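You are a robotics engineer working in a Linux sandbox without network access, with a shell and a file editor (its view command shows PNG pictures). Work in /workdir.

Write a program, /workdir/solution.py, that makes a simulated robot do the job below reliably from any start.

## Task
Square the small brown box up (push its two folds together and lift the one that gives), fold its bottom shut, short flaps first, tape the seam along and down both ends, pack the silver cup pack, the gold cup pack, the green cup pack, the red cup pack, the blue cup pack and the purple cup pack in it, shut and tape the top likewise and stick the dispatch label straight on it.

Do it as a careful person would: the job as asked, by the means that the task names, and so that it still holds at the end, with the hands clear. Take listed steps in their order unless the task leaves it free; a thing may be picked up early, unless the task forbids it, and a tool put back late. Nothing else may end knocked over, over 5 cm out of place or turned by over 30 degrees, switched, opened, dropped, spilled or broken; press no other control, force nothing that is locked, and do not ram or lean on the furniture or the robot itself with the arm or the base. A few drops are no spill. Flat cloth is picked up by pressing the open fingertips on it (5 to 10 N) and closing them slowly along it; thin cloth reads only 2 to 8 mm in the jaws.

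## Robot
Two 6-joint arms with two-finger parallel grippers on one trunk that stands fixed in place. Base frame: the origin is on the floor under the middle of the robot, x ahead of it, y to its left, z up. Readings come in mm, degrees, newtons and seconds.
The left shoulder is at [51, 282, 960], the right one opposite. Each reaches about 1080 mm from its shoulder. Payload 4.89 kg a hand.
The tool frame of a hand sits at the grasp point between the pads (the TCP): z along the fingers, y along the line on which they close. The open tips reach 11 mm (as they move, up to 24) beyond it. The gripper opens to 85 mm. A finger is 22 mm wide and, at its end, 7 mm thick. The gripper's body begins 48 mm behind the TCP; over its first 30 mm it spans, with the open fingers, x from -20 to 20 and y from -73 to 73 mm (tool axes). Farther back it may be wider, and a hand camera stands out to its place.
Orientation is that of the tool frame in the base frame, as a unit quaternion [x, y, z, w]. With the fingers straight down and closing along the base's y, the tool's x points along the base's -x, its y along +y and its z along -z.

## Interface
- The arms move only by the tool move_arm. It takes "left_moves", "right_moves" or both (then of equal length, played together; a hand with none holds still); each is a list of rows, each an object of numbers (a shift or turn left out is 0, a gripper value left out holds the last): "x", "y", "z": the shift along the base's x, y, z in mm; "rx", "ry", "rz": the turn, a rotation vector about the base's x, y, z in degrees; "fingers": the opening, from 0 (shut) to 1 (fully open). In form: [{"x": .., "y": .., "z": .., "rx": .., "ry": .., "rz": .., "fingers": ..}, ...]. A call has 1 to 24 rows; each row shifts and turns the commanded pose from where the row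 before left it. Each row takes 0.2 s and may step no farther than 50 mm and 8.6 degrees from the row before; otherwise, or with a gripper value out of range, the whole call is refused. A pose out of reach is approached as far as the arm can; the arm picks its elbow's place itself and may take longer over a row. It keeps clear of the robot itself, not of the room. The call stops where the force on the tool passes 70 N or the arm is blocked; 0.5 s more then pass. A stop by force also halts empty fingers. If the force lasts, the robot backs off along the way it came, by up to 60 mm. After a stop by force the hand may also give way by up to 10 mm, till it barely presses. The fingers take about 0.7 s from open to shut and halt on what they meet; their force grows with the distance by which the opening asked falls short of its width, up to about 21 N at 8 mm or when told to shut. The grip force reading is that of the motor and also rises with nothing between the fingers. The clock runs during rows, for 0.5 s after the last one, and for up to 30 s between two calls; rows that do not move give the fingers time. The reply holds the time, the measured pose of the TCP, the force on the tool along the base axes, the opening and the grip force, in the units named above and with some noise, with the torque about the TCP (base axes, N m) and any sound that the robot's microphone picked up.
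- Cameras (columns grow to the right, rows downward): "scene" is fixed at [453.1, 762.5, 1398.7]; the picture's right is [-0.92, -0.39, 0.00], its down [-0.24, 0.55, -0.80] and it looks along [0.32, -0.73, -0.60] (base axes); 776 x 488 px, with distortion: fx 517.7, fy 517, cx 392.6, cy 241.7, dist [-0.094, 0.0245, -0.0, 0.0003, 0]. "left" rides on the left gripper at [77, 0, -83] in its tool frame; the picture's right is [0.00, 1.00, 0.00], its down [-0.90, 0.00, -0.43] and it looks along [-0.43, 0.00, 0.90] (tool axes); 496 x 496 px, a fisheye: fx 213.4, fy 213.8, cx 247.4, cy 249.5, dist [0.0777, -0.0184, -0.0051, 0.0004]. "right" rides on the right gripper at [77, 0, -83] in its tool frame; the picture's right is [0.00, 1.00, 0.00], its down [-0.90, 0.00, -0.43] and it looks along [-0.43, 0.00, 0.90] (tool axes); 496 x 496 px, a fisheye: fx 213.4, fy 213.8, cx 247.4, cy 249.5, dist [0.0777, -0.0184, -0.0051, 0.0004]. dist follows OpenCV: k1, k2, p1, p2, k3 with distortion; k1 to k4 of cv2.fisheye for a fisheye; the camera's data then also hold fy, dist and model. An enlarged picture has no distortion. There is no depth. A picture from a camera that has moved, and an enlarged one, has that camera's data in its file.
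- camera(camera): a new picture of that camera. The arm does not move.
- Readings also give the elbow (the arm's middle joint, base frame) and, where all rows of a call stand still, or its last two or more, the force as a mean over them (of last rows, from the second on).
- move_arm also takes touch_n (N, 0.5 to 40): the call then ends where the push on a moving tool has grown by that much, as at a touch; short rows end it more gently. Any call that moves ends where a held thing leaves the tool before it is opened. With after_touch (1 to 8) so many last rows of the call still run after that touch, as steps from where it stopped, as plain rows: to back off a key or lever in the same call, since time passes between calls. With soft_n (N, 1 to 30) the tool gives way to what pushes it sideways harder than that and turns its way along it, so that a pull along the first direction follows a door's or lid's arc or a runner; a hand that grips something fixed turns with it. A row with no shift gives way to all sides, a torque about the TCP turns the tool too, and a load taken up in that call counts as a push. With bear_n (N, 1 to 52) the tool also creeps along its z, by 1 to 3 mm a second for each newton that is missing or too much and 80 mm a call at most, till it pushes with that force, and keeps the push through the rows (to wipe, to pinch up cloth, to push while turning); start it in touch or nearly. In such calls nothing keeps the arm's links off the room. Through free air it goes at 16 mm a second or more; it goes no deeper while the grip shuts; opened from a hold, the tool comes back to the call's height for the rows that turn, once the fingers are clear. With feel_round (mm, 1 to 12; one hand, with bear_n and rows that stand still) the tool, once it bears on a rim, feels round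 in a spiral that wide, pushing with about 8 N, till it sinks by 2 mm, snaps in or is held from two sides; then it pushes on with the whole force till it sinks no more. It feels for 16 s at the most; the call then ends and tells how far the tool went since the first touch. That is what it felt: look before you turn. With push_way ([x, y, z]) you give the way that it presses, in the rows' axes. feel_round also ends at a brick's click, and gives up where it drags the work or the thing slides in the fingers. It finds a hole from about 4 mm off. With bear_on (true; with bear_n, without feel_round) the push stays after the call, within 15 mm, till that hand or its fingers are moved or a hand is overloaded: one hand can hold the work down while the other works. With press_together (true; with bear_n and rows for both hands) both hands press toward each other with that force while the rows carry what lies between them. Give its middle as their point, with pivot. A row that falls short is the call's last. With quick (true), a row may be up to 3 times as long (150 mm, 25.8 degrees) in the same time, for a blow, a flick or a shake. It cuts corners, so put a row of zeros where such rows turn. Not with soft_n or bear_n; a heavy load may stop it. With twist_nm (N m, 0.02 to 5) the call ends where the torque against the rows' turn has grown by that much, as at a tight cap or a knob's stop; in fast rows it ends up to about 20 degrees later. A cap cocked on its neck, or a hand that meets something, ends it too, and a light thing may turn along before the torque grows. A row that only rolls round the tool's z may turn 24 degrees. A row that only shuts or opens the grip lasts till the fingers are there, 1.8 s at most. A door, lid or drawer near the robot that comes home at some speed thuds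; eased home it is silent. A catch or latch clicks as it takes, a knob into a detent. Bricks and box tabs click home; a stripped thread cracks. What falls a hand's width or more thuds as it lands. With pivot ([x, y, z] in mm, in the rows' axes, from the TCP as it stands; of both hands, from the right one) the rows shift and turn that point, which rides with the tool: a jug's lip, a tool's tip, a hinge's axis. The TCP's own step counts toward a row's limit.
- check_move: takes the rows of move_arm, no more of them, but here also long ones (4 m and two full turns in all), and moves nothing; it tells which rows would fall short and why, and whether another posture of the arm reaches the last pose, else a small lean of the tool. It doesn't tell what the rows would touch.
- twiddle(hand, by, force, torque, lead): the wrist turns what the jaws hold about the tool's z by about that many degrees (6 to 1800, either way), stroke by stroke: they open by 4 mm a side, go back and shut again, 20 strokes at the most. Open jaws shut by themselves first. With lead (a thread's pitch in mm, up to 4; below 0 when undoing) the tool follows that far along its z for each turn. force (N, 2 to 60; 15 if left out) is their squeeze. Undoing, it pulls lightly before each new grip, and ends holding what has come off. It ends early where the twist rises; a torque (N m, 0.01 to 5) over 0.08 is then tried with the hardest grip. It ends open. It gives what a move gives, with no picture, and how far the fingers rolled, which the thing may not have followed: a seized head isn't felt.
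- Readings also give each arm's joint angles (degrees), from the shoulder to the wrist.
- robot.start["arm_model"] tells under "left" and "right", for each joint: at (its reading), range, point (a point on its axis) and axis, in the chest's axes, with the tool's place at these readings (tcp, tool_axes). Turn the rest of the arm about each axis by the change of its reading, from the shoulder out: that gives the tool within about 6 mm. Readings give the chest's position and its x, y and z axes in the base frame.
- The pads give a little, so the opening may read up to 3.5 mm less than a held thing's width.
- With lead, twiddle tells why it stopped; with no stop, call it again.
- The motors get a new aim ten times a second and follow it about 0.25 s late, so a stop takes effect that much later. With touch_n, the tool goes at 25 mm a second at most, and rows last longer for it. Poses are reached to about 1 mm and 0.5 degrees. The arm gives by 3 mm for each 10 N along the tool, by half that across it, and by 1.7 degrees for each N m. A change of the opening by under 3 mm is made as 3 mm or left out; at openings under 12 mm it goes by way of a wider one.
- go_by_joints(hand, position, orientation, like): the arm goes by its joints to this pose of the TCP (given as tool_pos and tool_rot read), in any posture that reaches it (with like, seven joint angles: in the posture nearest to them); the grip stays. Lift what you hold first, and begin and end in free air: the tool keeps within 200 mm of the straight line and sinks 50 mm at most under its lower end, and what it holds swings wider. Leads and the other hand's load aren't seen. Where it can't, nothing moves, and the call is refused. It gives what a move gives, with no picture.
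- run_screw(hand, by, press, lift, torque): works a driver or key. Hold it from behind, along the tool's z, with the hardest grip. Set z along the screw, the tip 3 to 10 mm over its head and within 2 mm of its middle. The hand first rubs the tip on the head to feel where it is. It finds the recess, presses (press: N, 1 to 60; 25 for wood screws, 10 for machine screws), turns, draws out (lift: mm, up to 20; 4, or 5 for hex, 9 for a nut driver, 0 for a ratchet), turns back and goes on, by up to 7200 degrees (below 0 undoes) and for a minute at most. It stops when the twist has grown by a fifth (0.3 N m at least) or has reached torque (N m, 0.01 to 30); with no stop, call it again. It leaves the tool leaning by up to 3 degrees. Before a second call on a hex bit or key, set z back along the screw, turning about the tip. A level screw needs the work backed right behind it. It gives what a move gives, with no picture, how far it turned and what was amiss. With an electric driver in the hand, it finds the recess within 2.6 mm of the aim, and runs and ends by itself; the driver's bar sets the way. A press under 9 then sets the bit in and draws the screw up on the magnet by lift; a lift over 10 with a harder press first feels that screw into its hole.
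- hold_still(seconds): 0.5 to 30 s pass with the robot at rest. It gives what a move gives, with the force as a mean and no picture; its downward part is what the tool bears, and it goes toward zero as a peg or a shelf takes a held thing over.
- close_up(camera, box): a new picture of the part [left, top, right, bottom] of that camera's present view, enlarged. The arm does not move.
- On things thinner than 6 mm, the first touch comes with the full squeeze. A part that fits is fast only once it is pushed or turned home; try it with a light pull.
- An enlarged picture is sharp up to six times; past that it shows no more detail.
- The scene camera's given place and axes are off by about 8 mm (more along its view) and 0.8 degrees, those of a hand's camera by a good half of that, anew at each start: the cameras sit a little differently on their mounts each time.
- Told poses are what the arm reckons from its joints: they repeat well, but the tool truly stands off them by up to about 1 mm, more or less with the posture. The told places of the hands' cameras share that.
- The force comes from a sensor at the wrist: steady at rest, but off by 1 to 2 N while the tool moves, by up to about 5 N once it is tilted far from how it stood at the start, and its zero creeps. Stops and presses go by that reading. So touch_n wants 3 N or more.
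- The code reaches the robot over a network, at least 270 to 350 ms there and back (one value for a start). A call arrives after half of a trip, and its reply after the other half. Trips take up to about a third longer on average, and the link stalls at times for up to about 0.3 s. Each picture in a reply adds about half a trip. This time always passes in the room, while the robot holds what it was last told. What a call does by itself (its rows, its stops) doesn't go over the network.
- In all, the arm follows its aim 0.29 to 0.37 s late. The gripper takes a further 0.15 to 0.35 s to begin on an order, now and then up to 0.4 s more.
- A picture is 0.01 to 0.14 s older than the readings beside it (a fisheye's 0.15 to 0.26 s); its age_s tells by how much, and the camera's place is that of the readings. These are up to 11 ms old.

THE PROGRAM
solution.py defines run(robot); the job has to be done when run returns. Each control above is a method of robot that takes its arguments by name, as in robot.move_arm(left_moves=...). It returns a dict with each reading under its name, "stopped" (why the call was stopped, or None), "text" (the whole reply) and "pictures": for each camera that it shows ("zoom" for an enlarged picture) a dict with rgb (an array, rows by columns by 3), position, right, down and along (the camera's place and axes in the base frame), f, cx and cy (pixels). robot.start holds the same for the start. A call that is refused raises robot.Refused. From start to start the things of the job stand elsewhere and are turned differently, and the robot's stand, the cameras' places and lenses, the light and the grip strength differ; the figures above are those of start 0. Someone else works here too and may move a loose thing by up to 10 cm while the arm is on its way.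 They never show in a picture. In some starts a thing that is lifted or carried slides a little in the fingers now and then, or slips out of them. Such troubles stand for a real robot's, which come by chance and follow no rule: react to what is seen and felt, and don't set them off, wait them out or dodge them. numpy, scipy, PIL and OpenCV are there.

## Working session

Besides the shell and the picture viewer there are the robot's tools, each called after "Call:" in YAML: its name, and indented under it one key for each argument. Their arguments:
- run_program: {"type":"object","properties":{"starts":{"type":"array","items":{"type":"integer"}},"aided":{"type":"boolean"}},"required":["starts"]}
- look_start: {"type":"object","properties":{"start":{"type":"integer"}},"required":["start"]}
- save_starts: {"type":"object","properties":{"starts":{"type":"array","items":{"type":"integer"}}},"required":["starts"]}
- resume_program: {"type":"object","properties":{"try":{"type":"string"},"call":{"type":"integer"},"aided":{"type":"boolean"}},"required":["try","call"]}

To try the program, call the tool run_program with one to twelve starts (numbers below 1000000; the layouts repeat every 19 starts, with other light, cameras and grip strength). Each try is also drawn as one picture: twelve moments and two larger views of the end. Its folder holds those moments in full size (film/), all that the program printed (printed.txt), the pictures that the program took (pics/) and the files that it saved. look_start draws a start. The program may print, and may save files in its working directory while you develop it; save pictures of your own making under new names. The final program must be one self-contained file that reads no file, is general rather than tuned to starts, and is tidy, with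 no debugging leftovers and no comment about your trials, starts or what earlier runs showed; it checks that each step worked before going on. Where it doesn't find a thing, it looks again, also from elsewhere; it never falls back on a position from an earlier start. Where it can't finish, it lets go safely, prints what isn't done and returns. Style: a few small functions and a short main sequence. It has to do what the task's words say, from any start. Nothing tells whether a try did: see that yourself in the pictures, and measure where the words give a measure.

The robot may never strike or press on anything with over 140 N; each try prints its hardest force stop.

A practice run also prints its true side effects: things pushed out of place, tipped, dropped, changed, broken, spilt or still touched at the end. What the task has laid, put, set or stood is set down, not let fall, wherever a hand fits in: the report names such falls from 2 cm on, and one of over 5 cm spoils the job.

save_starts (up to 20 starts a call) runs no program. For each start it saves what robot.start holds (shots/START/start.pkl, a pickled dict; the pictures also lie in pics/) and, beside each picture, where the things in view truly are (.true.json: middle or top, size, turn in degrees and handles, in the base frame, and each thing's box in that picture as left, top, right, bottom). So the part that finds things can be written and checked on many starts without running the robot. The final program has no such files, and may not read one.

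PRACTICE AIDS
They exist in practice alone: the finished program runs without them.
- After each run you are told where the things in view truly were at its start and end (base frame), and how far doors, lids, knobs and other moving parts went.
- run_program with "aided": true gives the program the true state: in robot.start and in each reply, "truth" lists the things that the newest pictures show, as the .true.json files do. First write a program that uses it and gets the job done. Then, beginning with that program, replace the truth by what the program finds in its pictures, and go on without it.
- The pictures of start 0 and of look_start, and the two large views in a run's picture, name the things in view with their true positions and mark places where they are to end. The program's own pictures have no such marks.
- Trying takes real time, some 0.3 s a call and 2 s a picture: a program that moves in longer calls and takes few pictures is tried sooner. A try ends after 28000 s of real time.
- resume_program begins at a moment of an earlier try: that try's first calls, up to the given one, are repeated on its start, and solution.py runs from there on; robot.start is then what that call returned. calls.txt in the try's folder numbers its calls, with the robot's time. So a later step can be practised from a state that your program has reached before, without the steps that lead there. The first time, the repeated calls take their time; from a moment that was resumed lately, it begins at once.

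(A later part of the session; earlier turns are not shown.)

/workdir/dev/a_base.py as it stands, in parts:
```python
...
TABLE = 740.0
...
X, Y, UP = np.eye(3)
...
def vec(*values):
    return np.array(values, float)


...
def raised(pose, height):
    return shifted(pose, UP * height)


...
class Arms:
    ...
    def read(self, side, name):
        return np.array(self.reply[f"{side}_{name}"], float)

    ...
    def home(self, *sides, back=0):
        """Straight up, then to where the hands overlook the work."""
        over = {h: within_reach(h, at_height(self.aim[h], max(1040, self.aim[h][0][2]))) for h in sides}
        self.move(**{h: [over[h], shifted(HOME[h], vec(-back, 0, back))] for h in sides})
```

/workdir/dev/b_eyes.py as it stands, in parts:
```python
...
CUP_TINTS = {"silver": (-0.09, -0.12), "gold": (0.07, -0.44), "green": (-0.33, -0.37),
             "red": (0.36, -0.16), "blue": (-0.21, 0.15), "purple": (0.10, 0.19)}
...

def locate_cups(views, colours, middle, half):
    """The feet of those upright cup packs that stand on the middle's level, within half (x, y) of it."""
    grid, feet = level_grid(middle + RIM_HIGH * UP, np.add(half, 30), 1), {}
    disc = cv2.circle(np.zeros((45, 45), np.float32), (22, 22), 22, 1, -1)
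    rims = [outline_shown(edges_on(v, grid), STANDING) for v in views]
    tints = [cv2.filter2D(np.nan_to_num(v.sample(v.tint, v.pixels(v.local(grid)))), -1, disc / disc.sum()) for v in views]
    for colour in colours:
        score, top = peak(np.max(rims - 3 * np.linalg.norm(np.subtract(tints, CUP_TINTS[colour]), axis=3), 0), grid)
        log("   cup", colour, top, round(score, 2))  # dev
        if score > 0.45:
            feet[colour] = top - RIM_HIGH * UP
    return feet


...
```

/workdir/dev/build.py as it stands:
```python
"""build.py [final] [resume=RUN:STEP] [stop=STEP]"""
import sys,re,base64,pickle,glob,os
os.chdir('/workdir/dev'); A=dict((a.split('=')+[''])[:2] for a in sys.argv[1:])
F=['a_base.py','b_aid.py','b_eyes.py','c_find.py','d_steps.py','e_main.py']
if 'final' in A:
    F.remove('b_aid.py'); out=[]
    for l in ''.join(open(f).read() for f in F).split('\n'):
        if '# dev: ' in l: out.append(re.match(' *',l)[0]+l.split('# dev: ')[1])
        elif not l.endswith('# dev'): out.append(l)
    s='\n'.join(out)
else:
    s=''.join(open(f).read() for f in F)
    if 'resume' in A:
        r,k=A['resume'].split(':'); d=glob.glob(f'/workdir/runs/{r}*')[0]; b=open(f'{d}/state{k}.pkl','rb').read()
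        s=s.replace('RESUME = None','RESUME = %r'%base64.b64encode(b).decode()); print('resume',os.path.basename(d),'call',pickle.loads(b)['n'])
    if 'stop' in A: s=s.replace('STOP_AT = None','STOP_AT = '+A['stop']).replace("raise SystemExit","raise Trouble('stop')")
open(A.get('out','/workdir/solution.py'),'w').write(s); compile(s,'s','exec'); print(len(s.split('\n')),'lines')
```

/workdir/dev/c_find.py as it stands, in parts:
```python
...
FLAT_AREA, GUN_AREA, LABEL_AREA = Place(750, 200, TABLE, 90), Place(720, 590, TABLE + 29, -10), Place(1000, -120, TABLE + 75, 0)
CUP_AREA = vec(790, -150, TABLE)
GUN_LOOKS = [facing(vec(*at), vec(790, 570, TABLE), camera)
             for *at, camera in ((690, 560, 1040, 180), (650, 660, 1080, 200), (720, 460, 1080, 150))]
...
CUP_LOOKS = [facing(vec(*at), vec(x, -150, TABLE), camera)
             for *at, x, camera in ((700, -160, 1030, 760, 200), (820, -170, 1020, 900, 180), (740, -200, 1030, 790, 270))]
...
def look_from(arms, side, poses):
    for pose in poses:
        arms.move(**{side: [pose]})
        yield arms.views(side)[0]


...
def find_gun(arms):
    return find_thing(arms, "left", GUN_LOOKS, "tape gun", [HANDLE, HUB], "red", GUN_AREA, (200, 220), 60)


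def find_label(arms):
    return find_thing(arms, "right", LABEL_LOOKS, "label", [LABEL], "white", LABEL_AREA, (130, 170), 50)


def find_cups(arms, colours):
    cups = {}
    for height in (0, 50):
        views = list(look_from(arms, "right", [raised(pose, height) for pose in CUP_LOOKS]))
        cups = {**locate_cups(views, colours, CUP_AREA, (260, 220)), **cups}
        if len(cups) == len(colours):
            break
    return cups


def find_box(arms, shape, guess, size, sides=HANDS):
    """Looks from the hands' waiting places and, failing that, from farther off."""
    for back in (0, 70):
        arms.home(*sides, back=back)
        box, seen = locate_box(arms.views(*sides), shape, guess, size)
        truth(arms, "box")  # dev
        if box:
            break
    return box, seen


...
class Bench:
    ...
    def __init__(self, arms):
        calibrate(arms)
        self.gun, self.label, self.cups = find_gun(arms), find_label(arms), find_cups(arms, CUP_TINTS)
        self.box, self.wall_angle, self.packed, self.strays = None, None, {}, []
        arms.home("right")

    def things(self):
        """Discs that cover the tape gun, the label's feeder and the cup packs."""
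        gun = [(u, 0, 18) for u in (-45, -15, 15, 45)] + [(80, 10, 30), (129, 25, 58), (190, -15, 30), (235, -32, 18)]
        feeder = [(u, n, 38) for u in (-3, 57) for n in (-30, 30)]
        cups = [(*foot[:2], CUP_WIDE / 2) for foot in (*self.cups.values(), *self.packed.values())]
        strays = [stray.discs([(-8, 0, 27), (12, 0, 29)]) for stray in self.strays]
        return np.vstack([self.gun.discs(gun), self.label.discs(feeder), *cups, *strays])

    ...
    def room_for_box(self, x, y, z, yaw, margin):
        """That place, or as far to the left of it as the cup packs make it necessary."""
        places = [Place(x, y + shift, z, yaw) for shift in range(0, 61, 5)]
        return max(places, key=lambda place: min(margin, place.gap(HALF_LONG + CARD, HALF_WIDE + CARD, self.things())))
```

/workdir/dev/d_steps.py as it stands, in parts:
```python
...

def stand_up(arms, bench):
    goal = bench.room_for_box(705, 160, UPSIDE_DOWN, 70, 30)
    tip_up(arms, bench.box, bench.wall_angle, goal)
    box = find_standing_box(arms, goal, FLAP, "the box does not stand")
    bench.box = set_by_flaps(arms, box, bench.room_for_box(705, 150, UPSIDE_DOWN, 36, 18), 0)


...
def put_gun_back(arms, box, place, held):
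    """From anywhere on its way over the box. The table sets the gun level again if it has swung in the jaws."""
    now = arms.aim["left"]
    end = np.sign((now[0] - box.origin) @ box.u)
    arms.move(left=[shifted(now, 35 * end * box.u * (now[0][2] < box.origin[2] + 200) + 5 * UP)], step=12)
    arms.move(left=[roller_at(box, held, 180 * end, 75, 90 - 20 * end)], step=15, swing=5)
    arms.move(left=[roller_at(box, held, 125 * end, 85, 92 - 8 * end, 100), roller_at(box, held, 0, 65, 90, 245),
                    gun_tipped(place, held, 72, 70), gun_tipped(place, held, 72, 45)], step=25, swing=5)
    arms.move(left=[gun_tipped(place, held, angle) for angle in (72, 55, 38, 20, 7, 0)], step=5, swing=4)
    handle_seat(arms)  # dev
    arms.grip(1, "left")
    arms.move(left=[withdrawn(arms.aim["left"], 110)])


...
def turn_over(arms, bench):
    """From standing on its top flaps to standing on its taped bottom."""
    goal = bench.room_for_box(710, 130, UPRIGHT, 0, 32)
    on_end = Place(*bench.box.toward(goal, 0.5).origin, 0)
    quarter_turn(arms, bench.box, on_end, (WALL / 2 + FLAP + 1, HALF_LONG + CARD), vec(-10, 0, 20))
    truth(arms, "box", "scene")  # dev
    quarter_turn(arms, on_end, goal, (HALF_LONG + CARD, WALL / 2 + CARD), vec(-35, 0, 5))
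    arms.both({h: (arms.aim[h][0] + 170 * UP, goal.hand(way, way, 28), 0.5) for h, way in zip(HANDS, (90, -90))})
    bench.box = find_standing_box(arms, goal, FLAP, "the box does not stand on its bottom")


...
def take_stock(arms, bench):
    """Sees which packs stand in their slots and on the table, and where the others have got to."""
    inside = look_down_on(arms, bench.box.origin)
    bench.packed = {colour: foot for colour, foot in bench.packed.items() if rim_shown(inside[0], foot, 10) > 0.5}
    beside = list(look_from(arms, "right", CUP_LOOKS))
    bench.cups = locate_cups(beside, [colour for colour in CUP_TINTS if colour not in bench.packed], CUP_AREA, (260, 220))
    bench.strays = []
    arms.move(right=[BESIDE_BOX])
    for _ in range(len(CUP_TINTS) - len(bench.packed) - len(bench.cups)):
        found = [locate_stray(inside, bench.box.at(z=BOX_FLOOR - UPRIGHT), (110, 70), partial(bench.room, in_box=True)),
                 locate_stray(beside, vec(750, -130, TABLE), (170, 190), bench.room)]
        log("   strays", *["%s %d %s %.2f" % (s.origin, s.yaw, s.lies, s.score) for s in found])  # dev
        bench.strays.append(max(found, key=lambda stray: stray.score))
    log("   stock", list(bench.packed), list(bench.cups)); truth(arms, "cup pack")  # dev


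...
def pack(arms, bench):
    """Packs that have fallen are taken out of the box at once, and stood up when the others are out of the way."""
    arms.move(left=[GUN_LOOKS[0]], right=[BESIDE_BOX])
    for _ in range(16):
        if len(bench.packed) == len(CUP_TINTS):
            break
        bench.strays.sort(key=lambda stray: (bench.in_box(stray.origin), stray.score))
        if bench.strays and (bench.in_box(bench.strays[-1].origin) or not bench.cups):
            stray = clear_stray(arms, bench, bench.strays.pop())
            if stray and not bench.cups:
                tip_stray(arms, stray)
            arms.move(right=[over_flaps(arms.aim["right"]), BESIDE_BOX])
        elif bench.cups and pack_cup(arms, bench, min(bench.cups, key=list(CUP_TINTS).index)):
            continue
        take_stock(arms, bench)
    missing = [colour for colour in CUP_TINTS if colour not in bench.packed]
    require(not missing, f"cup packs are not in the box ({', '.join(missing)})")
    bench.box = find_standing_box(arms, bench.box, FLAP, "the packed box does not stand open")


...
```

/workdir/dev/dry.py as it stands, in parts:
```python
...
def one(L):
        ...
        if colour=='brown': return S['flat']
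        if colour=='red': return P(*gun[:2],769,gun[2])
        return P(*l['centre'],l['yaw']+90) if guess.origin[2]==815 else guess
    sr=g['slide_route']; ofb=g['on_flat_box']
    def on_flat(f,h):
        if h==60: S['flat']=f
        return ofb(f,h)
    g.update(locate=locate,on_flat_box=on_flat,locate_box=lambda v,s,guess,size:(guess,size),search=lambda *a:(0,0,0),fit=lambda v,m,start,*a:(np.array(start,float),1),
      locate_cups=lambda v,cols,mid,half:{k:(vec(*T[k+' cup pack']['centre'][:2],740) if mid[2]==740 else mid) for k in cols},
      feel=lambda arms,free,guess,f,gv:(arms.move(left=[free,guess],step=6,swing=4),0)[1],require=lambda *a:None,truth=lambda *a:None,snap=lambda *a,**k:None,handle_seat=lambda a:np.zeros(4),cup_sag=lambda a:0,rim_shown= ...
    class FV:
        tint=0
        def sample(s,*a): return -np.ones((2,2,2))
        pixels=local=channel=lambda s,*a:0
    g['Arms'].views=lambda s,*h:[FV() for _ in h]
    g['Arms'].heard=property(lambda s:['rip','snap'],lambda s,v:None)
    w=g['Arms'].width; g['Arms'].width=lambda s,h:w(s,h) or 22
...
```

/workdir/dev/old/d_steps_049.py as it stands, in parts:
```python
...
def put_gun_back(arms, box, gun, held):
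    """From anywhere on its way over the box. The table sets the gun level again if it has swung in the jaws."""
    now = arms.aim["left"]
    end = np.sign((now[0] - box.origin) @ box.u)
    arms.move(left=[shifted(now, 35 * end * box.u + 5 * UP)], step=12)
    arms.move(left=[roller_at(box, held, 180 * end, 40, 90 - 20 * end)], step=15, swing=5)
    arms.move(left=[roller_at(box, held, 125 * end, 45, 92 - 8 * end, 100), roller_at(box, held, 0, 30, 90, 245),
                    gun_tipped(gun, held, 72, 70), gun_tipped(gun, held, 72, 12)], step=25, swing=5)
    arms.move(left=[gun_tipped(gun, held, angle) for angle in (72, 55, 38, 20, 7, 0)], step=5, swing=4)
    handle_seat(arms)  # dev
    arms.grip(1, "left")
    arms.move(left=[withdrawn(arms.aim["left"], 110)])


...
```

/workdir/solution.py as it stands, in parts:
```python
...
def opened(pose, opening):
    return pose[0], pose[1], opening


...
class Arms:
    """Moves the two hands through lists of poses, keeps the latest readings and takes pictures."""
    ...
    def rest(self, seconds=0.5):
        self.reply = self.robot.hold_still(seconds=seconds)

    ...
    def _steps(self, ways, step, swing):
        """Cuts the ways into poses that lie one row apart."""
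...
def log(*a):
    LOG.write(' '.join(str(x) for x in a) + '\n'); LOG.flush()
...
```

```bash
cd /workdir/dev; python3 - <<'E'
s=open('d_steps.py').read()
s=s.replace("35 * end * box.u * (now[0][2] < box.origin[2] + 200) + 5 * UP","35 * end * box.u + 5 * UP")
s=s.replace('''def stand_up(arms, bench):
    goal = bench.room_for_box(''','''def stand_up(arms, bench):
    bench.look_at_cups(arms)
    goal = bench.room_for_box(''')
s=s.replace('''    """From standing on its top flaps to standing on its taped bottom."""
''','''    """From standing on its top flaps to standing on its taped bottom."""
    bench.look_at_cups(arms)
''')
open('d_steps.py','w').write(s)
s=open('c_find.py').read()
old=s[s.index('def find_cups('):s.index('def find_box(')]
s=s.replace(old,'')
old=s[s.index('        self.gun, self.label, self.cups ='):s.index('    def things(self)')]
new='''        self.gun, self.label = find_gun(arms), find_label(arms)
        self.box, self.wall_angle, self.cups, self.packed, self.strays = None, None, {}, {}, []
        self.look_at_cups(arms)

    def look_at_cups(self, arms):
        """Someone may have moved one since the last look."""
        for height in (0, 50):
            seen = locate_cups(list(look_from(arms, "right", [raised(pose, height) for pose in CUP_LOOKS])), CUP_TINTS)
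            self.cups.update(seen)
            if len(seen) == len(CUP_TINTS):
                break
        arms.home("right")

'''
s=s.replace(old,new)
s=s.replace("CUP_AREA = vec(790, -150, TABLE)\n","")
open('c_find.py','w').write(s)
s=open('b_eyes.py').read()
s=s.replace("def locate_cups(views, colours, middle, half):","def locate_cups(views, colours, middle=vec(770, -130, TABLE), half=(270, 230)):")
open('b_eyes.py','w').write(s)
s=open('d_steps.py').read()
s=s.replace("if colour not in bench.packed], CUP_AREA, (260, 220))","if colour not in bench.packed])")
open('d_steps.py','w').write(s)
s=open('dry.py').read()
s=s.replace("locate_cups=lambda v,cols,mid,half:{k:(vec(*T[k+' cup pack']['centre'][:2],740) if mid[2]==740 else mid) for k in cols}","locate_cups=lambda v,cols,*a:{k:vec(*T[k+' cup pack']['centre'][:2],740) for k in cols}")
s=s.replace("    class FV:","""    if os.environ.get('SEAT'):
        import itertools; cyc=itertools.cycle([0,1,0, 0,0,1,0, 0,0,0,0,0]); g['handle_seat']=lambda a:np.full(4,np.nan if next(cyc) else 0)
    class FV:""")
open('dry.py','w').write(s)
E
python3 build.py; SEAT=1 OMP_NUM_THREADS=1 ./py dry.py 0 2 5 15 | cut -c1-200 
```

```text
1472 lines
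layout 0 t=929 gun(710, 603, -31)  (30, 185, 20) 7.5 (30, 185, 95) 2.5 (30, 245, 20) 5.5 (30, 185, 20) 7.5 (30, 155, 20) 8.5 (30, 245, 20) 5.5
layout 2 t=914 gun(668, 660, -10)  (30, 155, 95) 3.5 (30, 185, 95) 2.5 (30, 185, 20) 7.5 (-30, 155, 20) 6.7 (30, 245, 20) 5.5 (30, 185, 20) 7.5
layout 5 t=912 gun(721, 541, -12)  (30, 185, 20) 7.5 (0, 185, 20) 7.1 (30, 245, 20) 5.5 (30, 185, 20) 7.5 (30, 155, 20) 8.5 (30, 245, 20) 5.5
layout 15 t=922 gun(806, 492, 5)  (90, 185, 20) 6.4 (30, 155, 20) 8.5 (30, 245, 20) 5.5 (30, 185, 20) 7.5 (30, 155, 20) 8.5 (30, 245, 20) 5.5
```

```bash
cd /workdir/dev; sed -i 's/    for _ in range(16):\n        if len(bench.packed)/X/' d_steps.py; python3 - <<'E'
s=open('d_steps.py').read()
s=s.replace("    for _ in range(16):\n        if len(bench.packed)","    for _ in range(24):\n        if len(bench.packed)")
open('d_steps.py','w').write(s)
E
cat > old/inject.py <<'E'

import random
_move = Arms.move; LEFT = [3]
def move(self, step=40, swing=8, touch=None, lost=None, **ways):
    if lost and LEFT[0]:
        if LEFT[0] == 3 and not hasattr(self, 'seeded'): self.seeded = 1; random.seed(int(self.reply['time_s'] * 10))
        if random.random() < {12: .04, 20: .14, 45: .3}[step]:
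            LEFT[0] -= 1; rows = [s['right'] for s in self._steps(ways, step, swing)]; k = random.randrange(len(rows))
            log('INJECT', step, 'row', k, 'of', len(rows), rows[k][0])
            _move(self, step + 1, swing + .3, right=[r if i < k - 1 else opened(r, .72) for i, r in enumerate(rows[:k + 2])])
            self.rest(); return True
    return _move(self, step, swing, touch, lost, **ways)
Arms.move = move
E
python3 build.py; cat old/inject.py >> ../solution.py; python3 -c "compile(open('/workdir/solution.py').read(),'s','exec')"
```

```text
1472 lines
```

Call:
run_program:
  starts: [65,66,67,68,69,70,71,72,73,74,75,76]
  aided: true

```text
start 65: the program ran to its end; ended at 984 s after 470 calls; force stops 0; side effects: cup pack was dropped, not set down; picture: runs/053_start65/film.png
truly, at the start (base frame, mm): silver cup pack middle [717.0, -67.0, 774.0], turned 119.0 degrees; small brown box inside top [757.0, 293.0, 833.0], turned -105.0 degrees; gold cup pack middle [763.0, -253.0, 774.0], turned -83.0 degrees; green cup pack middle [822.0, -76.0, 774.0], turned -58.0 degrees; red cup pack middle [641.0, -173.0, 774.0], turned 134.0 degrees; blue cup pack middle [780.0, -174.0, 774.0], turned -89.0 degrees; purple cup pack middle [883.0, -223.0, 774.0], turned -179.0 degrees; dispatch label middle [992.0, -115.0, 815.0], turned -65.0 degrees; small brown box left bottom flap middle [722.0, 345.0, 749.0], turned to 0.0 degrees (shut 90.0, open 0.0); small brown box front bottom flap middle [708.0, 307.0, 742.0], turned to 0.0 degrees (shut 90.0, open 0.0); small brown box left wall middle [811.0, 320.0, 749.0], turned to 2.0 degrees (shut 90.0, open 0.0); small brown box back bottom flap middle [660.0, 134.0, 752.0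], turned to 0.0 degrees (shut 90.0, open 0.0); small brown box back wall middle [752.0, 108.0, 752.0], turned to 178.0 degrees (shut 90.0, open 0.0); small brown box left top flap middle [900.0, 295.0, 749.0], turned to 0.0 degrees (shut 90.0, open 0.0); small brown box right bottom flap middle [653.0, 94.0, 745.0], turned to -0.0 degrees (shut 90.0, open 0.0); small brown box front top flap middle [893.0, 256.0, 742.0], turned to 0.0 degrees (shut 90.0, open 0.0)
truly, at the end (base frame, mm): small brown box middle [710.0, 218.0, 792.0], turned 1.0 degrees; silver cup pack middle [721.0, -180.0, 774.0], turned 114.0 degrees; gold cup pack middle [693.0, 128.0, 778.0], turned -17.0 degrees; green cup pack middle [722.0, 180.0, 778.0], turned -54.0 degrees; red cup pack middle [833.0, 7.0, 766.0], turned -74.0 degrees; purple cup pack middle [628.0, 127.0, 781.0], turned -144.0 degrees; dispatch label middle [992.0, -115.0, 815.0], turned -65.0 degrees; small brown box back top flap middle [710.0, 34.0, 889.0], turned to -1.1 degrees (shut 90.0, open 0.0); small brown box front top flap middle [710.0, 219.0, 889.0], turned to -0.6 degrees (shut 90.0, open 0.0); small brown box left top flap middle [578.0, 124.0, 885.0], turned to 0.3 degrees (shut 90.0, open 0.0); small brown box back wall middle [709.0, 35.0, 792.0], turned to 88.8 degrees (shut 90.0, open 0.0); small brown box left wall middle [578.0, 124.0, 792.0], turned to 91.2 degrees (shut 90.0, open 0.0); red tape gun middle [758.0, 530.0, 769.0], turned -7.0 degrees; small brown box right top flap middle [842.0, 129.0, 885.0], turned to -0.0 degrees (shut 90.0, open 0.0); small brown box left bottom flap middle [624.0, 124.0, 746.0], turned to 90.0 degrees (shut 90.0, open 0.0)
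truly, parts that move: small brown box left bottom flap turns from 90 (shut) to 0 (open) degrees: 0 at the start, -0.2 to 156.3 on the way, 90 at the end; small brown box front bottom flap turns from 90 (shut) to 0 (open) degrees: 0 at the start, 0 to 90.4 on the way, 90.1 at the end; small brown box left wall turns from 90 (shut) to 0 (open) degrees: 2 at the start, 2 to 135 on the way, 91.2 at the end; small brown box back bottom flap turns from 90 (shut) to 0 (open) degrees: 0 at the start, 0 to 90.4 on the way, 90.2 at the end; small brown box back wall turns from 90 (shut) to 0 (open) degrees: 178 at the start, 45 to 178 on the way, 88.8 at the end; small brown box left top flap turns from 90 (shut) to 0 (open) degrees: 0 at the start, 0 to 0.3 on the way, 0.3 at the end; small brown box right bottom flap turns from 90 (shut) to 0 (open) degrees: -0 at the start, -1.1 to 154.4 on the way, 90 at the end; small brown box front top flap turns from 90 (shut) to 0 (open) degrees: 0 at the start, -0.6 to 1.3 on the way, -0.6 at the end
Stopped, because the hand has no room at a fallen cup pack. Not done: pack the cup packs, fold the top shut, tape the top, stick the label on.

start 66: the program ran to its end; ended at 736 s after 353 calls; force stops 0; side effects: cup pack was dropped, not set down; green cup pack was let fall 10 cm into its place; picture: runs/053_start66/film.png
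truly, at the start (base frame, mm): small brown box middle [771.0, 325.0, 742.0], turned -97.0 degrees; silver cup pack middle [704.0, -60.0, 774.0], turned -145.0 degrees; small brown box inside top [727.0, 330.0, 833.0], turned -97.0 degrees; gold cup pack middle [789.0, -72.0, 774.0], turned -81.0 degrees; green cup pack middle [907.0, -69.0, 774.0], turned -82.0 degrees; red cup pack middle [712.0, -161.0, 774.0], turned -114.0 degrees; blue cup pack middle [815.0, -154.0, 774.0], turned 159.0 degrees; purple cup pack middle [895.0, -155.0, 774.0], turned 9.0 degrees; dispatch label middle [1019.0, -60.0, 815.0], turned -81.0 degrees; small brown box front bottom flap middle [675.0, 336.0, 742.0], turned to 0.0 degrees (shut 90.0, open 0.0); small brown box back bottom flap middle [654.0, 158.0, 752.0], turned to 0.0 degrees (shut 90.0, open 0.0); small brown box left bottom flap middle [684.0, 376.0, 749.0], turned to 0.0 degrees (shut 90.0, open 0.0); small brown box back wall middle [750.0, 147.0, 752.0], turned to 178.0 degrees (shut 90.0, open 0.0); small brown box left wall middle [776.0, 365.0, 749.0], turned to 2.0 degrees (shut 90.0, open 0.0); small brown box right bottom flap middle [653.0, 118.0, 745.0], turned to -0.0 degrees (shut 90.0, open 0.0); small brown box front top flap middle [867.0, 314.0, 742.0], turned to 0.0 degrees (shut 90.0, open 0.0)
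truly, at the end (base frame, mm): small brown box middle [712.0, 222.0, 792.0], turned 1.0 degrees; gold cup pack middle [723.0, 181.0, 778.0], turned -77.0 degrees; green cup pack middle [878.0, 27.0, 765.0], turned -15.0 degrees; red cup pack middle [722.0, 80.0, 778.0], turned -120.0 degrees; blue cup pack middle [626.0, 129.0, 781.0], turned -168.0 degrees; purple cup pack middle [654.0, 179.0, 781.0], turned 14.0 degrees; dispatch label middle [1019.0, -60.0, 815.0], turned -81.0 degrees; small brown box back top flap middle [710.0, 38.0, 889.0], turned to 0.5 degrees (shut 90.0, open 0.0); small brown box front top flap middle [712.0, 221.0, 889.0], turned to 0.7 degrees (shut 90.0, open 0.0); small brown box left top flap middle [579.0, 127.0, 885.0], turned to 0.3 degrees (shut 90.0, open 0.0); small brown box back wall middle [710.0, 38.0, 792.0], turned to 88.7 degrees (shut 90.0, open 0.0); small brown box left wall middle [579.0, 127.0, 792.0], turned to 91.3 degrees (shut 90.0, open 0.0); small brown box right top flap middle [843.0, 132.0, 885.0], turned to -0.0 degrees (shut 90.0, open 0.0); small brown box left bottom flap middle [625.0, 127.0, 746.0], turned to 90.0 degrees (shut 90.0, open 0.0); small brown box front bottom flap middle [712.0, 176.0, 742.0], turned to 90.2 degrees (shut 90.0, open 0.0)
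truly, parts that move: small brown box front bottom flap turns from 90 (shut) to 0 (open) degrees: 0 at the start, 0 to 90.4 on the way, 90.2 at the end; small brown box back bottom flap turns from 90 (shut) to 0 (open) degrees: 0 at the start, 0 to 90.4 on the way, 90.3 at the end; small brown box left bottom flap turns from 90 (shut) to 0 (open) degrees: 0 at the start, -1.1 to 156.2 on the way, 90 at the end; small brown box back wall turns from 90 (shut) to 0 (open) degrees: 178 at the start, 45 to 178 on the way, 88.7 at the end; small brown box left wall turns from 90 (shut) to 0 (open) degrees: 2 at the start, 2 to 135 on the way, 91.3 at the end; small brown box right bottom flap turns from 90 (shut) to 0 (open) degrees: -0 at the start, -0.6 to 154.1 on the way, 90 at the end; small brown box front top flap turns from 90 (shut) to 0 (open) degrees: 0 at the start, 0 to 0.8 on the way, 0.7 at the end; small brown box left top flap turns from 90 (shut) to 0 (open) degrees: 0 at the start, 0 to 0.3 on the way, 0.3 at the end
Stopped, because the hand has no room at a fallen cup pack. Not done: pack the cup packs, fold the top shut, tape the top, stick the label on.

start 67: the program ran to its end; ended at 870 s after 412 calls; force stops 0; side effects: cup pack on the floor; cup pack was dropped, not set down; cup pack was dropped, not set down; green cup pack was let fall 8 cm into its place; picture: runs/053_start67/film.png
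truly, at the start (base frame, mm): small brown box middle [811.0, 244.0, 742.0], turned -106.0 degrees; silver cup pack middle [671.0, -139.0, 774.0], turned -7.0 degrees; small brown box inside top [768.0, 256.0, 833.0], turned -106.0 degrees; gold cup pack middle [897.0, -177.0, 774.0], turned -128.0 degrees; green cup pack middle [674.0, -264.0, 774.0], turned -154.0 degrees; red cup pack middle [906.0, -275.0, 774.0], turned -102.0 degrees; blue cup pack middle [803.0, -262.0, 774.0], turned -86.0 degrees; purple cup pack middle [769.0, -183.0, 774.0], turned 3.0 degrees; dispatch label middle [1019.0, -190.0, 815.0], turned -77.0 degrees; small brown box back bottom flap middle [668.0, 98.0, 752.0], turned to 0.0 degrees (shut 90.0, open 0.0); small brown box right bottom flap middle [661.0, 58.0, 745.0], turned to -0.0 degrees (shut 90.0, open 0.0); small brown box front bottom flap middle [718.0, 270.0, 742.0], turned to 0.0 degrees (shut 90.0, open 0.0); small brown box left bottom flap middle [733.0, 308.0, 749.0], turned to 0.0 degrees (shut 90.0, open 0.0); small brown box back wall middle [761.0, 71.0, 752.0], turned to 178.0 degrees (shut 90.0, open 0.0); small brown box left wall middle [822.0, 282.0, 749.0], turned to 2.0 degrees (shut 90.0, open 0.0)
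truly, at the end (base frame, mm): small brown box middle [711.0, 222.0, 792.0], turned 0.0 degrees; gold cup pack middle [719.0, 179.0, 778.0], turned -123.0 degrees; green cup pack middle [841.0, -124.0, 765.0], turned -88.0 degrees; red cup pack middle [-757.0, -340.0, 26.0], turned -113.0 degrees; blue cup pack middle [803.0, -262.0, 774.0], turned -86.0 degrees; purple cup pack middle [770.0, -184.0, 774.0], turned 4.0 degrees; dispatch label middle [1019.0, -190.0, 815.0], turned -77.0 degrees; small brown box back top flap middle [709.0, 38.0, 889.0], turned to -0.5 degrees (shut 90.0, open 0.0); small brown box front top flap middle [711.0, 221.0, 889.0], turned to 0.4 degrees (shut 90.0, open 0.0); small brown box left top flap middle [578.0, 129.0, 885.0], turned to 0.5 degrees (shut 90.0, open 0.0); small brown box back wall middle [709.0, 38.0, 792.0], turned to 89.2 degrees (shut 90.0, open 0.0); small brown box left wall middle [578.0, 129.0, 792.0], turned to 90.8 degrees (shut 90.0, open 0.0); small brown box right top flap middle [842.0, 130.0, 885.0], turned to -0.0 degrees (shut 90.0, open 0.0); small brown box left bottom flap middle [624.0, 129.0, 746.0], turned to 91.0 degrees (shut 90.0, open 0.0); red tape gun middle [817.0, 516.0, 769.0], turned -3.0 degrees
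truly, parts that move: small brown box back bottom flap turns from 90 (shut) to 0 (open) degrees: 0 at the start, 0 to 90.4 on the way, 90.3 at the end; small brown box right bottom flap turns from 90 (shut) to 0 (open) degrees: -0 at the start, -0.7 to 155.2 on the way, 90.6 at the end; small brown box front bottom flap turns from 90 (shut) to 0 (open) degrees: 0 at the start, 0 to 90.4 on the way, 90.2 at the end; small brown box left bottom flap turns from 90 (shut) to 0 (open) degrees: 0 at the start, -3.1 to 155.2 on the way, 91 at the end; small brown box back wall turns from 90 (shut) to 0 (open) degrees: 178 at the start, 45 to 178 on the way, 89.2 at the end; small brown box left wall turns from 90 (shut) to 0 (open) degrees: 2 at the start, 2 to 135 on the way, 90.8 at the end; small brown box back top flap turns from 90 (shut) to 0 (open) degrees: 0 at the start, -0.5 to 1.2 on the way, -0.5 at the end; small brown box front top flap turns from 90 (shut) to 0 (open) degrees: 0 at the start, 0 to 0.8 on the way, 0.4 at the end
Stopped, because the hand has no room at a fallen cup pack. Not done: pack the cup packs, fold the top shut, tape the top, stick the label on.

start 68: the program ran to its end; ended at 1100 s after 524 calls; force stops 0; side effects: cup pack was dropped, not set down; gold cup pack was let fall 3 cm into its place; purple cup pack was let fall 10 cm into its place; picture: runs/053_start68/film.png
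truly, at the start (base frame, mm): small brown box middle [728.0, 224.0, 742.0], turned -85.0 degrees; silver cup pack middle [700.0, -181.0, 774.0], turned -50.0 degrees; small brown box inside top [684.0, 220.0, 833.0], turned -85.0 degrees; gold cup pack middle [794.0, -181.0, 774.0], turned -104.0 degrees; green cup pack middle [787.0, -273.0, 774.0], turned -151.0 degrees; red cup pack middle [695.0, -271.0, 774.0], turned 6.0 degrees; blue cup pack middle [876.0, -214.0, 774.0], turned -175.0 degrees; purple cup pack middle [886.0, -288.0, 774.0], turned -176.0 degrees; dispatch label middle [1004.0, -177.0, 815.0], turned -69.0 degrees; small brown box left bottom flap middle [632.0, 256.0, 749.0], turned to 0.0 degrees (shut 90.0, open 0.0); small brown box front bottom flap middle [632.0, 216.0, 742.0], turned to 0.0 degrees (shut 90.0, open 0.0); small brown box back bottom flap middle [648.0, 37.0, 752.0], turned to 0.0 degrees (shut 90.0, open 0.0); small brown box left wall middle [724.0, 264.0, 749.0], turned to 2.0 degrees (shut 90.0, open 0.0); small brown box back wall middle [744.0, 45.0, 752.0], turned to 178.0 degrees (shut 90.0, open 0.0); small brown box left top flap middle [816.0, 273.0, 749.0], turned to 0.0 degrees (shut 90.0, open 0.0)
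truly, at the end (base frame, mm): small brown box middle [711.0, 222.0, 792.0], turned 1.0 degrees; gold cup pack middle [720.0, 185.0, 778.0], turned -106.0 degrees; green cup pack middle [621.0, 131.0, 782.0], turned -36.0 degrees; red cup pack middle [721.0, 77.0, 778.0], turned 2.0 degrees; blue cup pack middle [719.0, -181.0, 774.0], turned 113.0 degrees; purple cup pack middle [664.0, -6.0, 765.0], turned -126.0 degrees; dispatch label middle [1004.0, -177.0, 815.0], turned -69.0 degrees; small brown box back top flap middle [710.0, 39.0, 889.0], turned to 1.1 degrees (shut 90.0, open 0.0); small brown box front top flap middle [711.0, 222.0, 889.0], turned to -0.8 degrees (shut 90.0, open 0.0); small brown box left top flap middle [579.0, 129.0, 885.0], turned to 0.4 degrees (shut 90.0, open 0.0); small brown box back wall middle [710.0, 38.0, 792.0], turned to 89.1 degrees (shut 90.0, open 0.0); small brown box left wall middle [579.0, 129.0, 792.0], turned to 90.9 degrees (shut 90.0, open 0.0); small brown box right top flap middle [843.0, 131.0, 885.0], turned to -0.0 degrees (shut 90.0, open 0.0); small brown box left bottom flap middle [625.0, 128.0, 746.0], turned to 90.5 degrees (shut 90.0, open 0.0); red tape gun middle [853.0, 521.0, 769.0], turned -24.0 degrees
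truly, parts that move: small brown box left bottom flap turns from 90 (shut) to 0 (open) degrees: 0 at the start, -2 to 157 on the way, 90.5 at the end; small brown box front bottom flap turns from 90 (shut) to 0 (open) degrees: 0 at the start, 0 to 90.5 on the way, 90.2 at the end; small brown box back bottom flap turns from 90 (shut) to 0 (open) degrees: 0 at the start, 0 to 90.5 on the way, 90.3 at the end; small brown box left wall turns from 90 (shut) to 0 (open) degrees: 2 at the start, 2 to 135 on the way, 90.9 at the end; small brown box back wall turns from 90 (shut) to 0 (open) degrees: 178 at the start, 45 to 178 on the way, 89.1 at the end; small brown box left top flap turns from 90 (shut) to 0 (open) degrees: 0 at the start, 0 to 0.4 on the way, 0.4 at the end; small brown box back top flap turns from 90 (shut) to 0 (open) degrees: 0 at the start, 0 to 1.1 on the way, 1.1 at the end; small brown box front top flap turns from 90 (shut) to 0 (open) degrees: 0 at the start, -0.8 to 1.1 on the way, -0.8 at the end
Stopped, because the hand has no room at a fallen cup pack. Not done: pack the cup packs, fold the top shut, tape the top, stick the label on.

start 69: the program ran to its end; ended at 1258 s after 607 calls; force stops 0; side effects: none; picture: runs/053_start69/film.png
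truly, at the start (base frame, mm): small brown box middle [762.0, 245.0, 742.0], turned -68.0 degrees; silver cup pack middle [670.0, -156.0, 774.0], turned -97.0 degrees; small brown box inside top [720.0, 229.0, 833.0], turned -68.0 degrees; gold cup pack middle [761.0, -145.0, 774.0], turned -101.0 degrees; green cup pack middle [864.0, -121.0, 774.0], turned 147.0 degrees; red cup pack middle [691.0, -241.0, 774.0], turned 31.0 degrees; blue cup pack middle [778.0, -228.0, 774.0], turned -166.0 degrees; purple cup pack middle [888.0, -278.0, 774.0], turned -91.0 degrees; dispatch label middle [1037.0, -180.0, 815.0], turned -62.0 degrees; small brown box left bottom flap middle [661.0, 249.0, 749.0], turned to 0.0 degrees (shut 90.0, open 0.0); small brown box front bottom flap middle [672.0, 210.0, 742.0], turned to 0.0 degrees (shut 90.0, open 0.0); small brown box left wall middle [747.0, 283.0, 749.0], turned to 2.0 degrees (shut 90.0, open 0.0); small brown box right bottom flap middle [757.0, 7.0, 745.0], turned to -0.0 degrees (shut 90.0, open 0.0); small brown box back bottom flap middle [738.0, 43.0, 752.0], turned to 0.0 degrees (shut 90.0, open 0.0)
truly, at the end (base frame, mm): small brown box middle [652.0, 221.0, 792.0], turned 36.0 degrees; dispatch label middle [681.0, 176.0, 845.0], turned -53.0 degrees; small brown box left top flap middle [637.0, 96.0, 839.0], turned to 89.9 degrees (shut 90.0, open 0.0); small brown box front top flap middle [679.0, 184.0, 843.0], turned to 90.2 degrees (shut 90.0, open 0.0); small brown box left wall middle [601.0, 69.0, 792.0], turned to 89.7 degrees (shut 90.0, open 0.0); small brown box back top flap middle [734.0, 110.0, 843.0], turned to 90.2 degrees (shut 90.0, open 0.0); small brown box right top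 flap middle [776.0, 198.0, 837.0], turned to 92.4 degrees (shut 90.0, open 0.0); small brown box back wall middle [761.0, 73.0, 792.0], turned to 90.3 degrees (shut 90.0, open 0.0); small brown box right wall middle [813.0, 225.0, 792.0], turned to 89.7 degrees (shut 90.0, open 0.0)
truly, parts that move: small brown box left bottom flap turns from 90 (shut) to 0 (open) degrees: 0 at the start, -1.1 to 155.8 on the way, 90 at the end; small brown box front bottom flap turns from 90 (shut) to 0 (open) degrees: 0 at the start, -0.1 to 90.4 on the way, 90 at the end; small brown box left wall turns from 90 (shut) to 0 (open) degrees: 2 at the start, 2 to 135 on the way, 89.7 at the end; small brown box right bottom flap turns from 90 (shut) to 0 (open) degrees: -0 at the start, -0 to 155.6 on the way, 89.7 at the end; small brown box back bottom flap turns from 90 (shut) to 0 (open) degrees: 0 at the start, 0 to 90.5 on the way, 90 at the end; small brown box left top flap turns from 90 (shut) to 0 (open) degrees: 0 at the start, 0 to 104.2 on the way, 89.9 at the end; small brown box back wall turns from 90 (shut) to 0 (open) degrees: 178 at the start, 45 to 178 on the way, 90.3 at the end; small brown box back top flap turns from 90 (shut) to 0 (open) degrees: 0 at the start, 0 to 90.3 on the way, 90.2 at the end

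start 70: the program ran to its end; ended at 783 s after 377 calls; force stops 0; side effects: cup pack was dropped, not set down; blue cup pack was let fall 8 cm into its place; picture: runs/053_start70/film.png
truly, at the start (base frame, mm): small brown box middle [811.0, 254.0, 742.0], turned -101.0 degrees; silver cup pack middle [647.0, -120.0, 774.0], turned -156.0 degrees; small brown box inside top [767.0, 263.0, 833.0], turned -101.0 degrees; gold cup pack middle [787.0, -117.0, 774.0], turned 142.0 degrees; green cup pack middle [882.0, -278.0, 774.0], turned -168.0 degrees; red cup pack middle [679.0, -233.0, 774.0], turned -51.0 degrees; blue cup pack middle [773.0, -232.0, 774.0], turned -74.0 degrees; purple cup pack middle [945.0, -40.0, 774.0], turned 83.0 degrees; dispatch label middle [993.0, -183.0, 815.0], turned -79.0 degrees; small brown box back bottom flap middle [683.0, 95.0, 752.0], turned to 0.0 degrees (shut 90.0, open 0.0); small brown box right bottom flap middle [679.0, 55.0, 745.0], turned to -0.0 degrees (shut 90.0, open 0.0); small brown box front bottom flap middle [716.0, 272.0, 742.0], turned to 0.0 degrees (shut 90.0, open 0.0); small brown box left bottom flap middle [727.0, 311.0, 749.0], turned to 0.0 degrees (shut 90.0, open 0.0); small brown box back wall middle [777.0, 78.0, 752.0], turned to 178.0 degrees (shut 90.0, open 0.0); small brown box right wall middle [770.0, 38.0, 745.0], turned to 2.0 degrees (shut 90.0, open 0.0); small brown box left wall middle [818.0, 294.0, 749.0], turned to 2.0 degrees (shut 90.0, open 0.0)
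truly, at the end (base frame, mm): small brown box middle [712.0, 222.0, 792.0], turned 1.0 degrees; silver cup pack middle [691.0, 131.0, 778.0], turned -123.0 degrees; gold cup pack middle [718.0, 185.0, 778.0], turned 147.0 degrees; green cup pack middle [835.0, -84.0, 766.0], turned -148.0 degrees; red cup pack middle [719.0, 77.0, 778.0], turned -55.0 degrees; blue cup pack middle [643.0, 179.0, 773.0], turned -17.0 degrees; purple cup pack middle [945.0, -40.0, 774.0], turned 83.0 degrees; dispatch label middle [993.0, -183.0, 815.0], turned -79.0 degrees; small brown box back top flap middle [709.0, 38.0, 889.0], turned to 0.7 degrees (shut 90.0, open 0.0); small brown box front top flap middle [712.0, 222.0, 889.0], turned to -1.0 degrees (shut 90.0, open 0.0); small brown box left top flap middle [578.0, 128.0, 885.0], turned to -1.5 degrees (shut 90.0, open 0.0); small brown box back wall middle [709.0, 38.0, 792.0], turned to 88.4 degrees (shut 90.0, open 0.0); small brown box left wall middle [579.0, 128.0, 792.0], turned to 91.6 degrees (shut 90.0, open 0.0); small brown box right top flap middle [843.0, 132.0, 885.0], turned to -0.0 degrees (shut 90.0, open 0.0); small brown box left bottom flap middle [625.0, 127.0, 746.0], turned to 90.0 degrees (shut 90.0, open 0.0); small brown box back bottom flap middle [709.0, 84.0, 742.0], turned to 90.2 degrees (shut 90.0, open 0.0)
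truly, parts that move: small brown box back bottom flap turns from 90 (shut) to 0 (open) degrees: 0 at the start, 0 to 90.4 on the way, 90.2 at the end; small brown box right bottom flap turns from 90 (shut) to 0 (open) degrees: -0 at the start, -0.8 to 155 on the way, 90 at the end; small brown box front bottom flap turns from 90 (shut) to 0 (open) degrees: 0 at the start, 0 to 90.4 on the way, 90.1 at the end; small brown box left bottom flap turns from 90 (shut) to 0 (open) degrees: 0 at the start, -1.9 to 156 on the way, 90 at the end; small brown box back wall turns from 90 (shut) to 0 (open) degrees: 178 at the start, 45 to 178 on the way, 88.4 at the end; small brown box right wall turns from 90 (shut) to 0 (open) degrees: 2 at the start, 2 to 135 on the way, 91.6 at the end; small brown box left wall turns from 90 (shut) to 0 (open) degrees: 2 at the start, 2 to 135 on the way, 91.6 at the end; small brown box back top flap turns from 90 (shut) to 0 (open) degrees: 0 at the start, 0 to 0.7 on the way, 0.7 at the end
Stopped, because the hand has no room at a fallen cup pack. Not done: pack the cup packs, fold the top shut, tape the top, stick the label on.

start 71: the program ran to its end; ended at 813 s after 385 calls; force stops 0; side effects: cup pack was dropped, not set down; picture: runs/053_start71/film.png
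truly, at the start (base frame, mm): small brown box middle [761.0, 327.0, 742.0], turned -94.0 degrees; silver cup pack middle [669.0, -92.0, 774.0], turned -117.0 degrees; small brown box inside top [716.0, 331.0, 833.0], turned -94.0 degrees; gold cup pack middle [780.0, -52.0, 774.0], turned -3.0 degrees; green cup pack middle [853.0, -52.0, 774.0], turned 92.0 degrees; red cup pack middle [633.0, -219.0, 774.0], turned -159.0 degrees; blue cup pack middle [715.0, -174.0, 774.0], turned -1.0 degrees; purple cup pack middle [892.0, -247.0, 774.0], turned 12.0 degrees; dispatch label middle [961.0, -125.0, 815.0], turned -66.0 degrees; small brown box front bottom flap middle [665.0, 334.0, 742.0], turned to 0.0 degrees (shut 90.0, open 0.0); small brown box left bottom flap middle [672.0, 374.0, 749.0], turned to 0.0 degrees (shut 90.0, open 0.0); small brown box back bottom flap middle [651.0, 155.0, 752.0], turned to 0.0 degrees (shut 90.0, open 0.0); small brown box left wall middle [764.0, 367.0, 749.0], turned to 2.0 degrees (shut 90.0, open 0.0); small brown box back wall middle [747.0, 148.0, 752.0], turned to 178.0 degrees (shut 90.0, open 0.0); small brown box left top flap middle [856.0, 360.0, 749.0], turned to 0.0 degrees (shut 90.0, open 0.0); small brown box front top flap middle [857.0, 320.0, 742.0], turned to 0.0 degrees (shut 90.0, open 0.0)
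truly, at the end (base frame, mm): small brown box middle [710.0, 221.0, 792.0], turned 1.0 degrees; gold cup pack middle [723.0, 180.0, 778.0], turned 53.0 degrees; green cup pack middle [1134.0, 71.0, 768.0], turned -154.0 degrees; red cup pack middle [633.0, -219.0, 774.0], turned -159.0 degrees; blue cup pack middle [715.0, -174.0, 774.0], turned -1.0 degrees; purple cup pack middle [892.0, -247.0, 774.0], turned 12.0 degrees; dispatch label middle [961.0, -125.0, 815.0], turned -66.0 degrees; small brown box back top flap middle [711.0, 38.0, 889.0], turned to 0.9 degrees (shut 90.0, open 0.0); small brown box front top flap middle [710.0, 221.0, 889.0], turned to -0.2 degrees (shut 90.0, open 0.0); small brown box left top flap middle [579.0, 127.0, 885.0], turned to 0.6 degrees (shut 90.0, open 0.0); small brown box back wall middle [711.0, 37.0, 792.0], turned to 89.5 degrees (shut 90.0, open 0.0); small brown box left wall middle [579.0, 127.0, 792.0], turned to 90.5 degrees (shut 90.0, open 0.0); small brown box right top flap middle [842.0, 131.0, 885.0], turned to 0.0 degrees (shut 90.0, open 0.0); small brown box left bottom flap middle [624.0, 127.0, 747.0], turned to 92.1 degrees (shut 90.0, open 0.0); small brown box back bottom flap middle [710.0, 83.0, 742.0], turned to 90.4 degrees (shut 90.0, open 0.0)
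truly, parts that move: small brown box front bottom flap turns from 90 (shut) to 0 (open) degrees: 0 at the start, 0 to 90.4 on the way, 90.3 at the end; small brown box left bottom flap turns from 90 (shut) to 0 (open) degrees: 0 at the start, -1 to 157.6 on the way, 92.1 at the end; small brown box back bottom flap turns from 90 (shut) to 0 (open) degrees: 0 at the start, 0 to 90.5 on the way, 90.4 at the end; small brown box left wall turns from 90 (shut) to 0 (open) degrees: 2 at the start, 2 to 135 on the way, 90.5 at the end; small brown box back wall turns from 90 (shut) to 0 (open) degrees: 178 at the start, 45 to 178 on the way, 89.5 at the end; small brown box left top flap turns from 90 (shut) to 0 (open) degrees: 0 at the start, 0 to 0.8 on the way, 0.6 at the end; small brown box front top flap turns from 90 (shut) to 0 (open) degrees: 0 at the start, -0.2 to 0.3 on the way, -0.2 at the end; small brown box back top flap turns from 90 (shut) to 0 (open) degrees: 0 at the start, 0 to 0.9 on the way, 0.9 at the end
Stopped, because the hand has no room at a fallen cup pack. Not done: pack the cup packs, fold the top shut, tape the top, stick the label on.

start 72: the program ran to its end; ended at 738 s after 334 calls; force stops 1, the hardest at 70 N; side effects: cup pack was dropped, not set down; cup pack was dropped, not set down; gold cup pack was let fall 22 cm into its place; picture: runs/053_start72/film.png
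truly, at the start (base frame, mm): small brown box middle [755.0, 263.0, 742.0], turned -93.0 degrees; silver cup pack middle [791.0, -225.0, 774.0], turned 99.0 degrees; small brown box inside top [710.0, 265.0, 833.0], turned -93.0 degrees; gold cup pack middle [721.0, -80.0, 774.0], turned -94.0 degrees; green cup pack middle [901.0, -189.0, 774.0], turned -62.0 degrees; red cup pack middle [683.0, -179.0, 774.0], turned 69.0 degrees; blue cup pack middle [701.0, -282.0, 774.0], turned -15.0 degrees; purple cup pack middle [946.0, -273.0, 774.0], turned -161.0 degrees; dispatch label middle [1061.0, -137.0, 815.0], turned -87.0 degrees; small brown box left bottom flap middle [664.0, 307.0, 749.0], turned to 0.0 degrees (shut 90.0, open 0.0); small brown box front bottom flap middle [659.0, 268.0, 742.0], turned to 0.0 degrees (shut 90.0, open 0.0); small brown box back bottom flap middle [651.0, 88.0, 752.0], turned to 0.0 degrees (shut 90.0, open 0.0); small brown box left wall middle [757.0, 303.0, 749.0], turned to 2.0 degrees (shut 90.0, open 0.0); small brown box right bottom flap middle [653.0, 48.0, 745.0], turned to -0.0 degrees (shut 90.0, open 0.0); small brown box back wall middle [747.0, 84.0, 752.0], turned to 178.0 degrees (shut 90.0, open 0.0)
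truly, at the end (base frame, mm): small brown box middle [721.0, 134.0, 792.0], turned -1.0 degrees; silver cup pack middle [749.0, -215.0, 766.0], turned 162.0 degrees; gold cup pack middle [771.0, -22.0, 773.0], turned 89.0 degrees; green cup pack middle [901.0, -189.0, 774.0], turned -62.0 degrees; red cup pack middle [665.0, -210.0, 774.0], turned 73.0 degrees; blue cup pack middle [701.0, -282.0, 774.0], turned -15.0 degrees; purple cup pack middle [946.0, -273.0, 774.0], turned -161.0 degrees; dispatch label middle [1061.0, -137.0, 815.0], turned -87.0 degrees; small brown box left top flap middle [589.0, 43.0, 885.0], turned to 0.4 degrees (shut 90.0, open 0.0); small brown box back top flap middle [721.0, -24.0, 881.0], turned to 34.5 degrees (shut 90.0, open 0.0); small brown box left wall middle [589.0, 43.0, 792.0], turned to 89.5 degrees (shut 90.0, open 0.0); small brown box front top flap middle [721.0, 133.0, 889.0], turned to 0.9 degrees (shut 90.0, open 0.0); small brown box back wall middle [720.0, -50.0, 792.0], turned to 90.5 degrees (shut 90.0, open 0.0); small brown box right top flap middle [853.0, 40.0, 885.0], turned to -0.0 degrees (shut 90.0, open 0.0); small brown box left bottom flap middle [635.0, 43.0, 746.0], turned to 90.7 degrees (shut 90.0, open 0.0); small brown box right wall middle [853.0, 40.0, 792.0], turned to 89.5 degrees (shut 90.0, open 0.0)
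truly, parts that move: small brown box left bottom flap turns from 90 (shut) to 0 (open) degrees: 0 at the start, -0.3 to 156.9 on the way, 90.7 at the end; small brown box front bottom flap turns from 90 (shut) to 0 (open) degrees: 0 at the start, 0 to 90.5 on the way, 90.3 at the end; small brown box back bottom flap turns from 90 (shut) to 0 (open) degrees: 0 at the start, 0 to 90.5 on the way, 90.3 at the end; small brown box left wall turns from 90 (shut) to 0 (open) degrees: 2 at the start, 2 to 135 on the way, 89.5 at the end; small brown box right bottom flap turns from 90 (shut) to 0 (open) degrees: -0 at the start, -0.9 to 155.6 on the way, 90.4 at the end; small brown box back wall turns from 90 (shut) to 0 (open) degrees: 178 at the start, 45 to 178 on the way, 90.5 at the end; small brown box left top flap turns from 90 (shut) to 0 (open) degrees: 0 at the start, 0 to 0.4 on the way, 0.4 at the end; small brown box back top flap turns from 90 (shut) to 0 (open) degrees: 0 at the start, 0 to 34.5 on the way, 34.5 at the end
Stopped, because stopped in row 19 (right hand): the force on the tool passed its limit at 70 N (the readings are from after the stop); the commanded pose is now the measured one. Not done: pack the cup packs, fold the top shut, tape the top, stick the label on.

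start 73: the program ran to its end; ended at 1440 s after 692 calls; force stops 0; side effects: none; picture: runs/053_start73/film.png
truly, at the start (base frame, mm): small brown box middle [738.0, 287.0, 742.0], turned -73.0 degrees; silver cup pack middle [715.0, -165.0, 774.0], turned 147.0 degrees; small brown box inside top [696.0, 274.0, 833.0], turned -73.0 degrees; gold cup pack middle [743.0, -66.0, 774.0], turned -115.0 degrees; green cup pack middle [977.0, -238.0, 774.0], turned -76.0 degrees; red cup pack middle [837.0, -112.0, 774.0], turned -15.0 degrees; blue cup pack middle [639.0, -84.0, 774.0], turned -174.0 degrees; purple cup pack middle [830.0, -206.0, 774.0], turned -13.0 degrees; dispatch label middle [950.0, -127.0, 815.0], turned -82.0 degrees; small brown box left bottom flap middle [638.0, 298.0, 749.0], turned to 0.0 degrees (shut 90.0, open 0.0); small brown box front bottom flap middle [646.0, 258.0, 742.0], turned to 0.0 degrees (shut 90.0, open 0.0); small brown box left wall middle [726.0, 325.0, 749.0], turned to 2.0 degrees (shut 90.0, open 0.0); small brown box back bottom flap middle [700.0, 86.0, 752.0], turned to 0.0 degrees (shut 90.0, open 0.0); small brown box back wall middle [792.0, 115.0, 752.0], turned to 178.0 degrees (shut 90.0, open 0.0); small brown box left top flap middle [814.0, 353.0, 749.0], turned to 0.0 degrees (shut 90.0, open 0.0); small brown box front top flap middle [830.0, 315.0, 742.0], turned to 0.0 degrees (shut 90.0, open 0.0)
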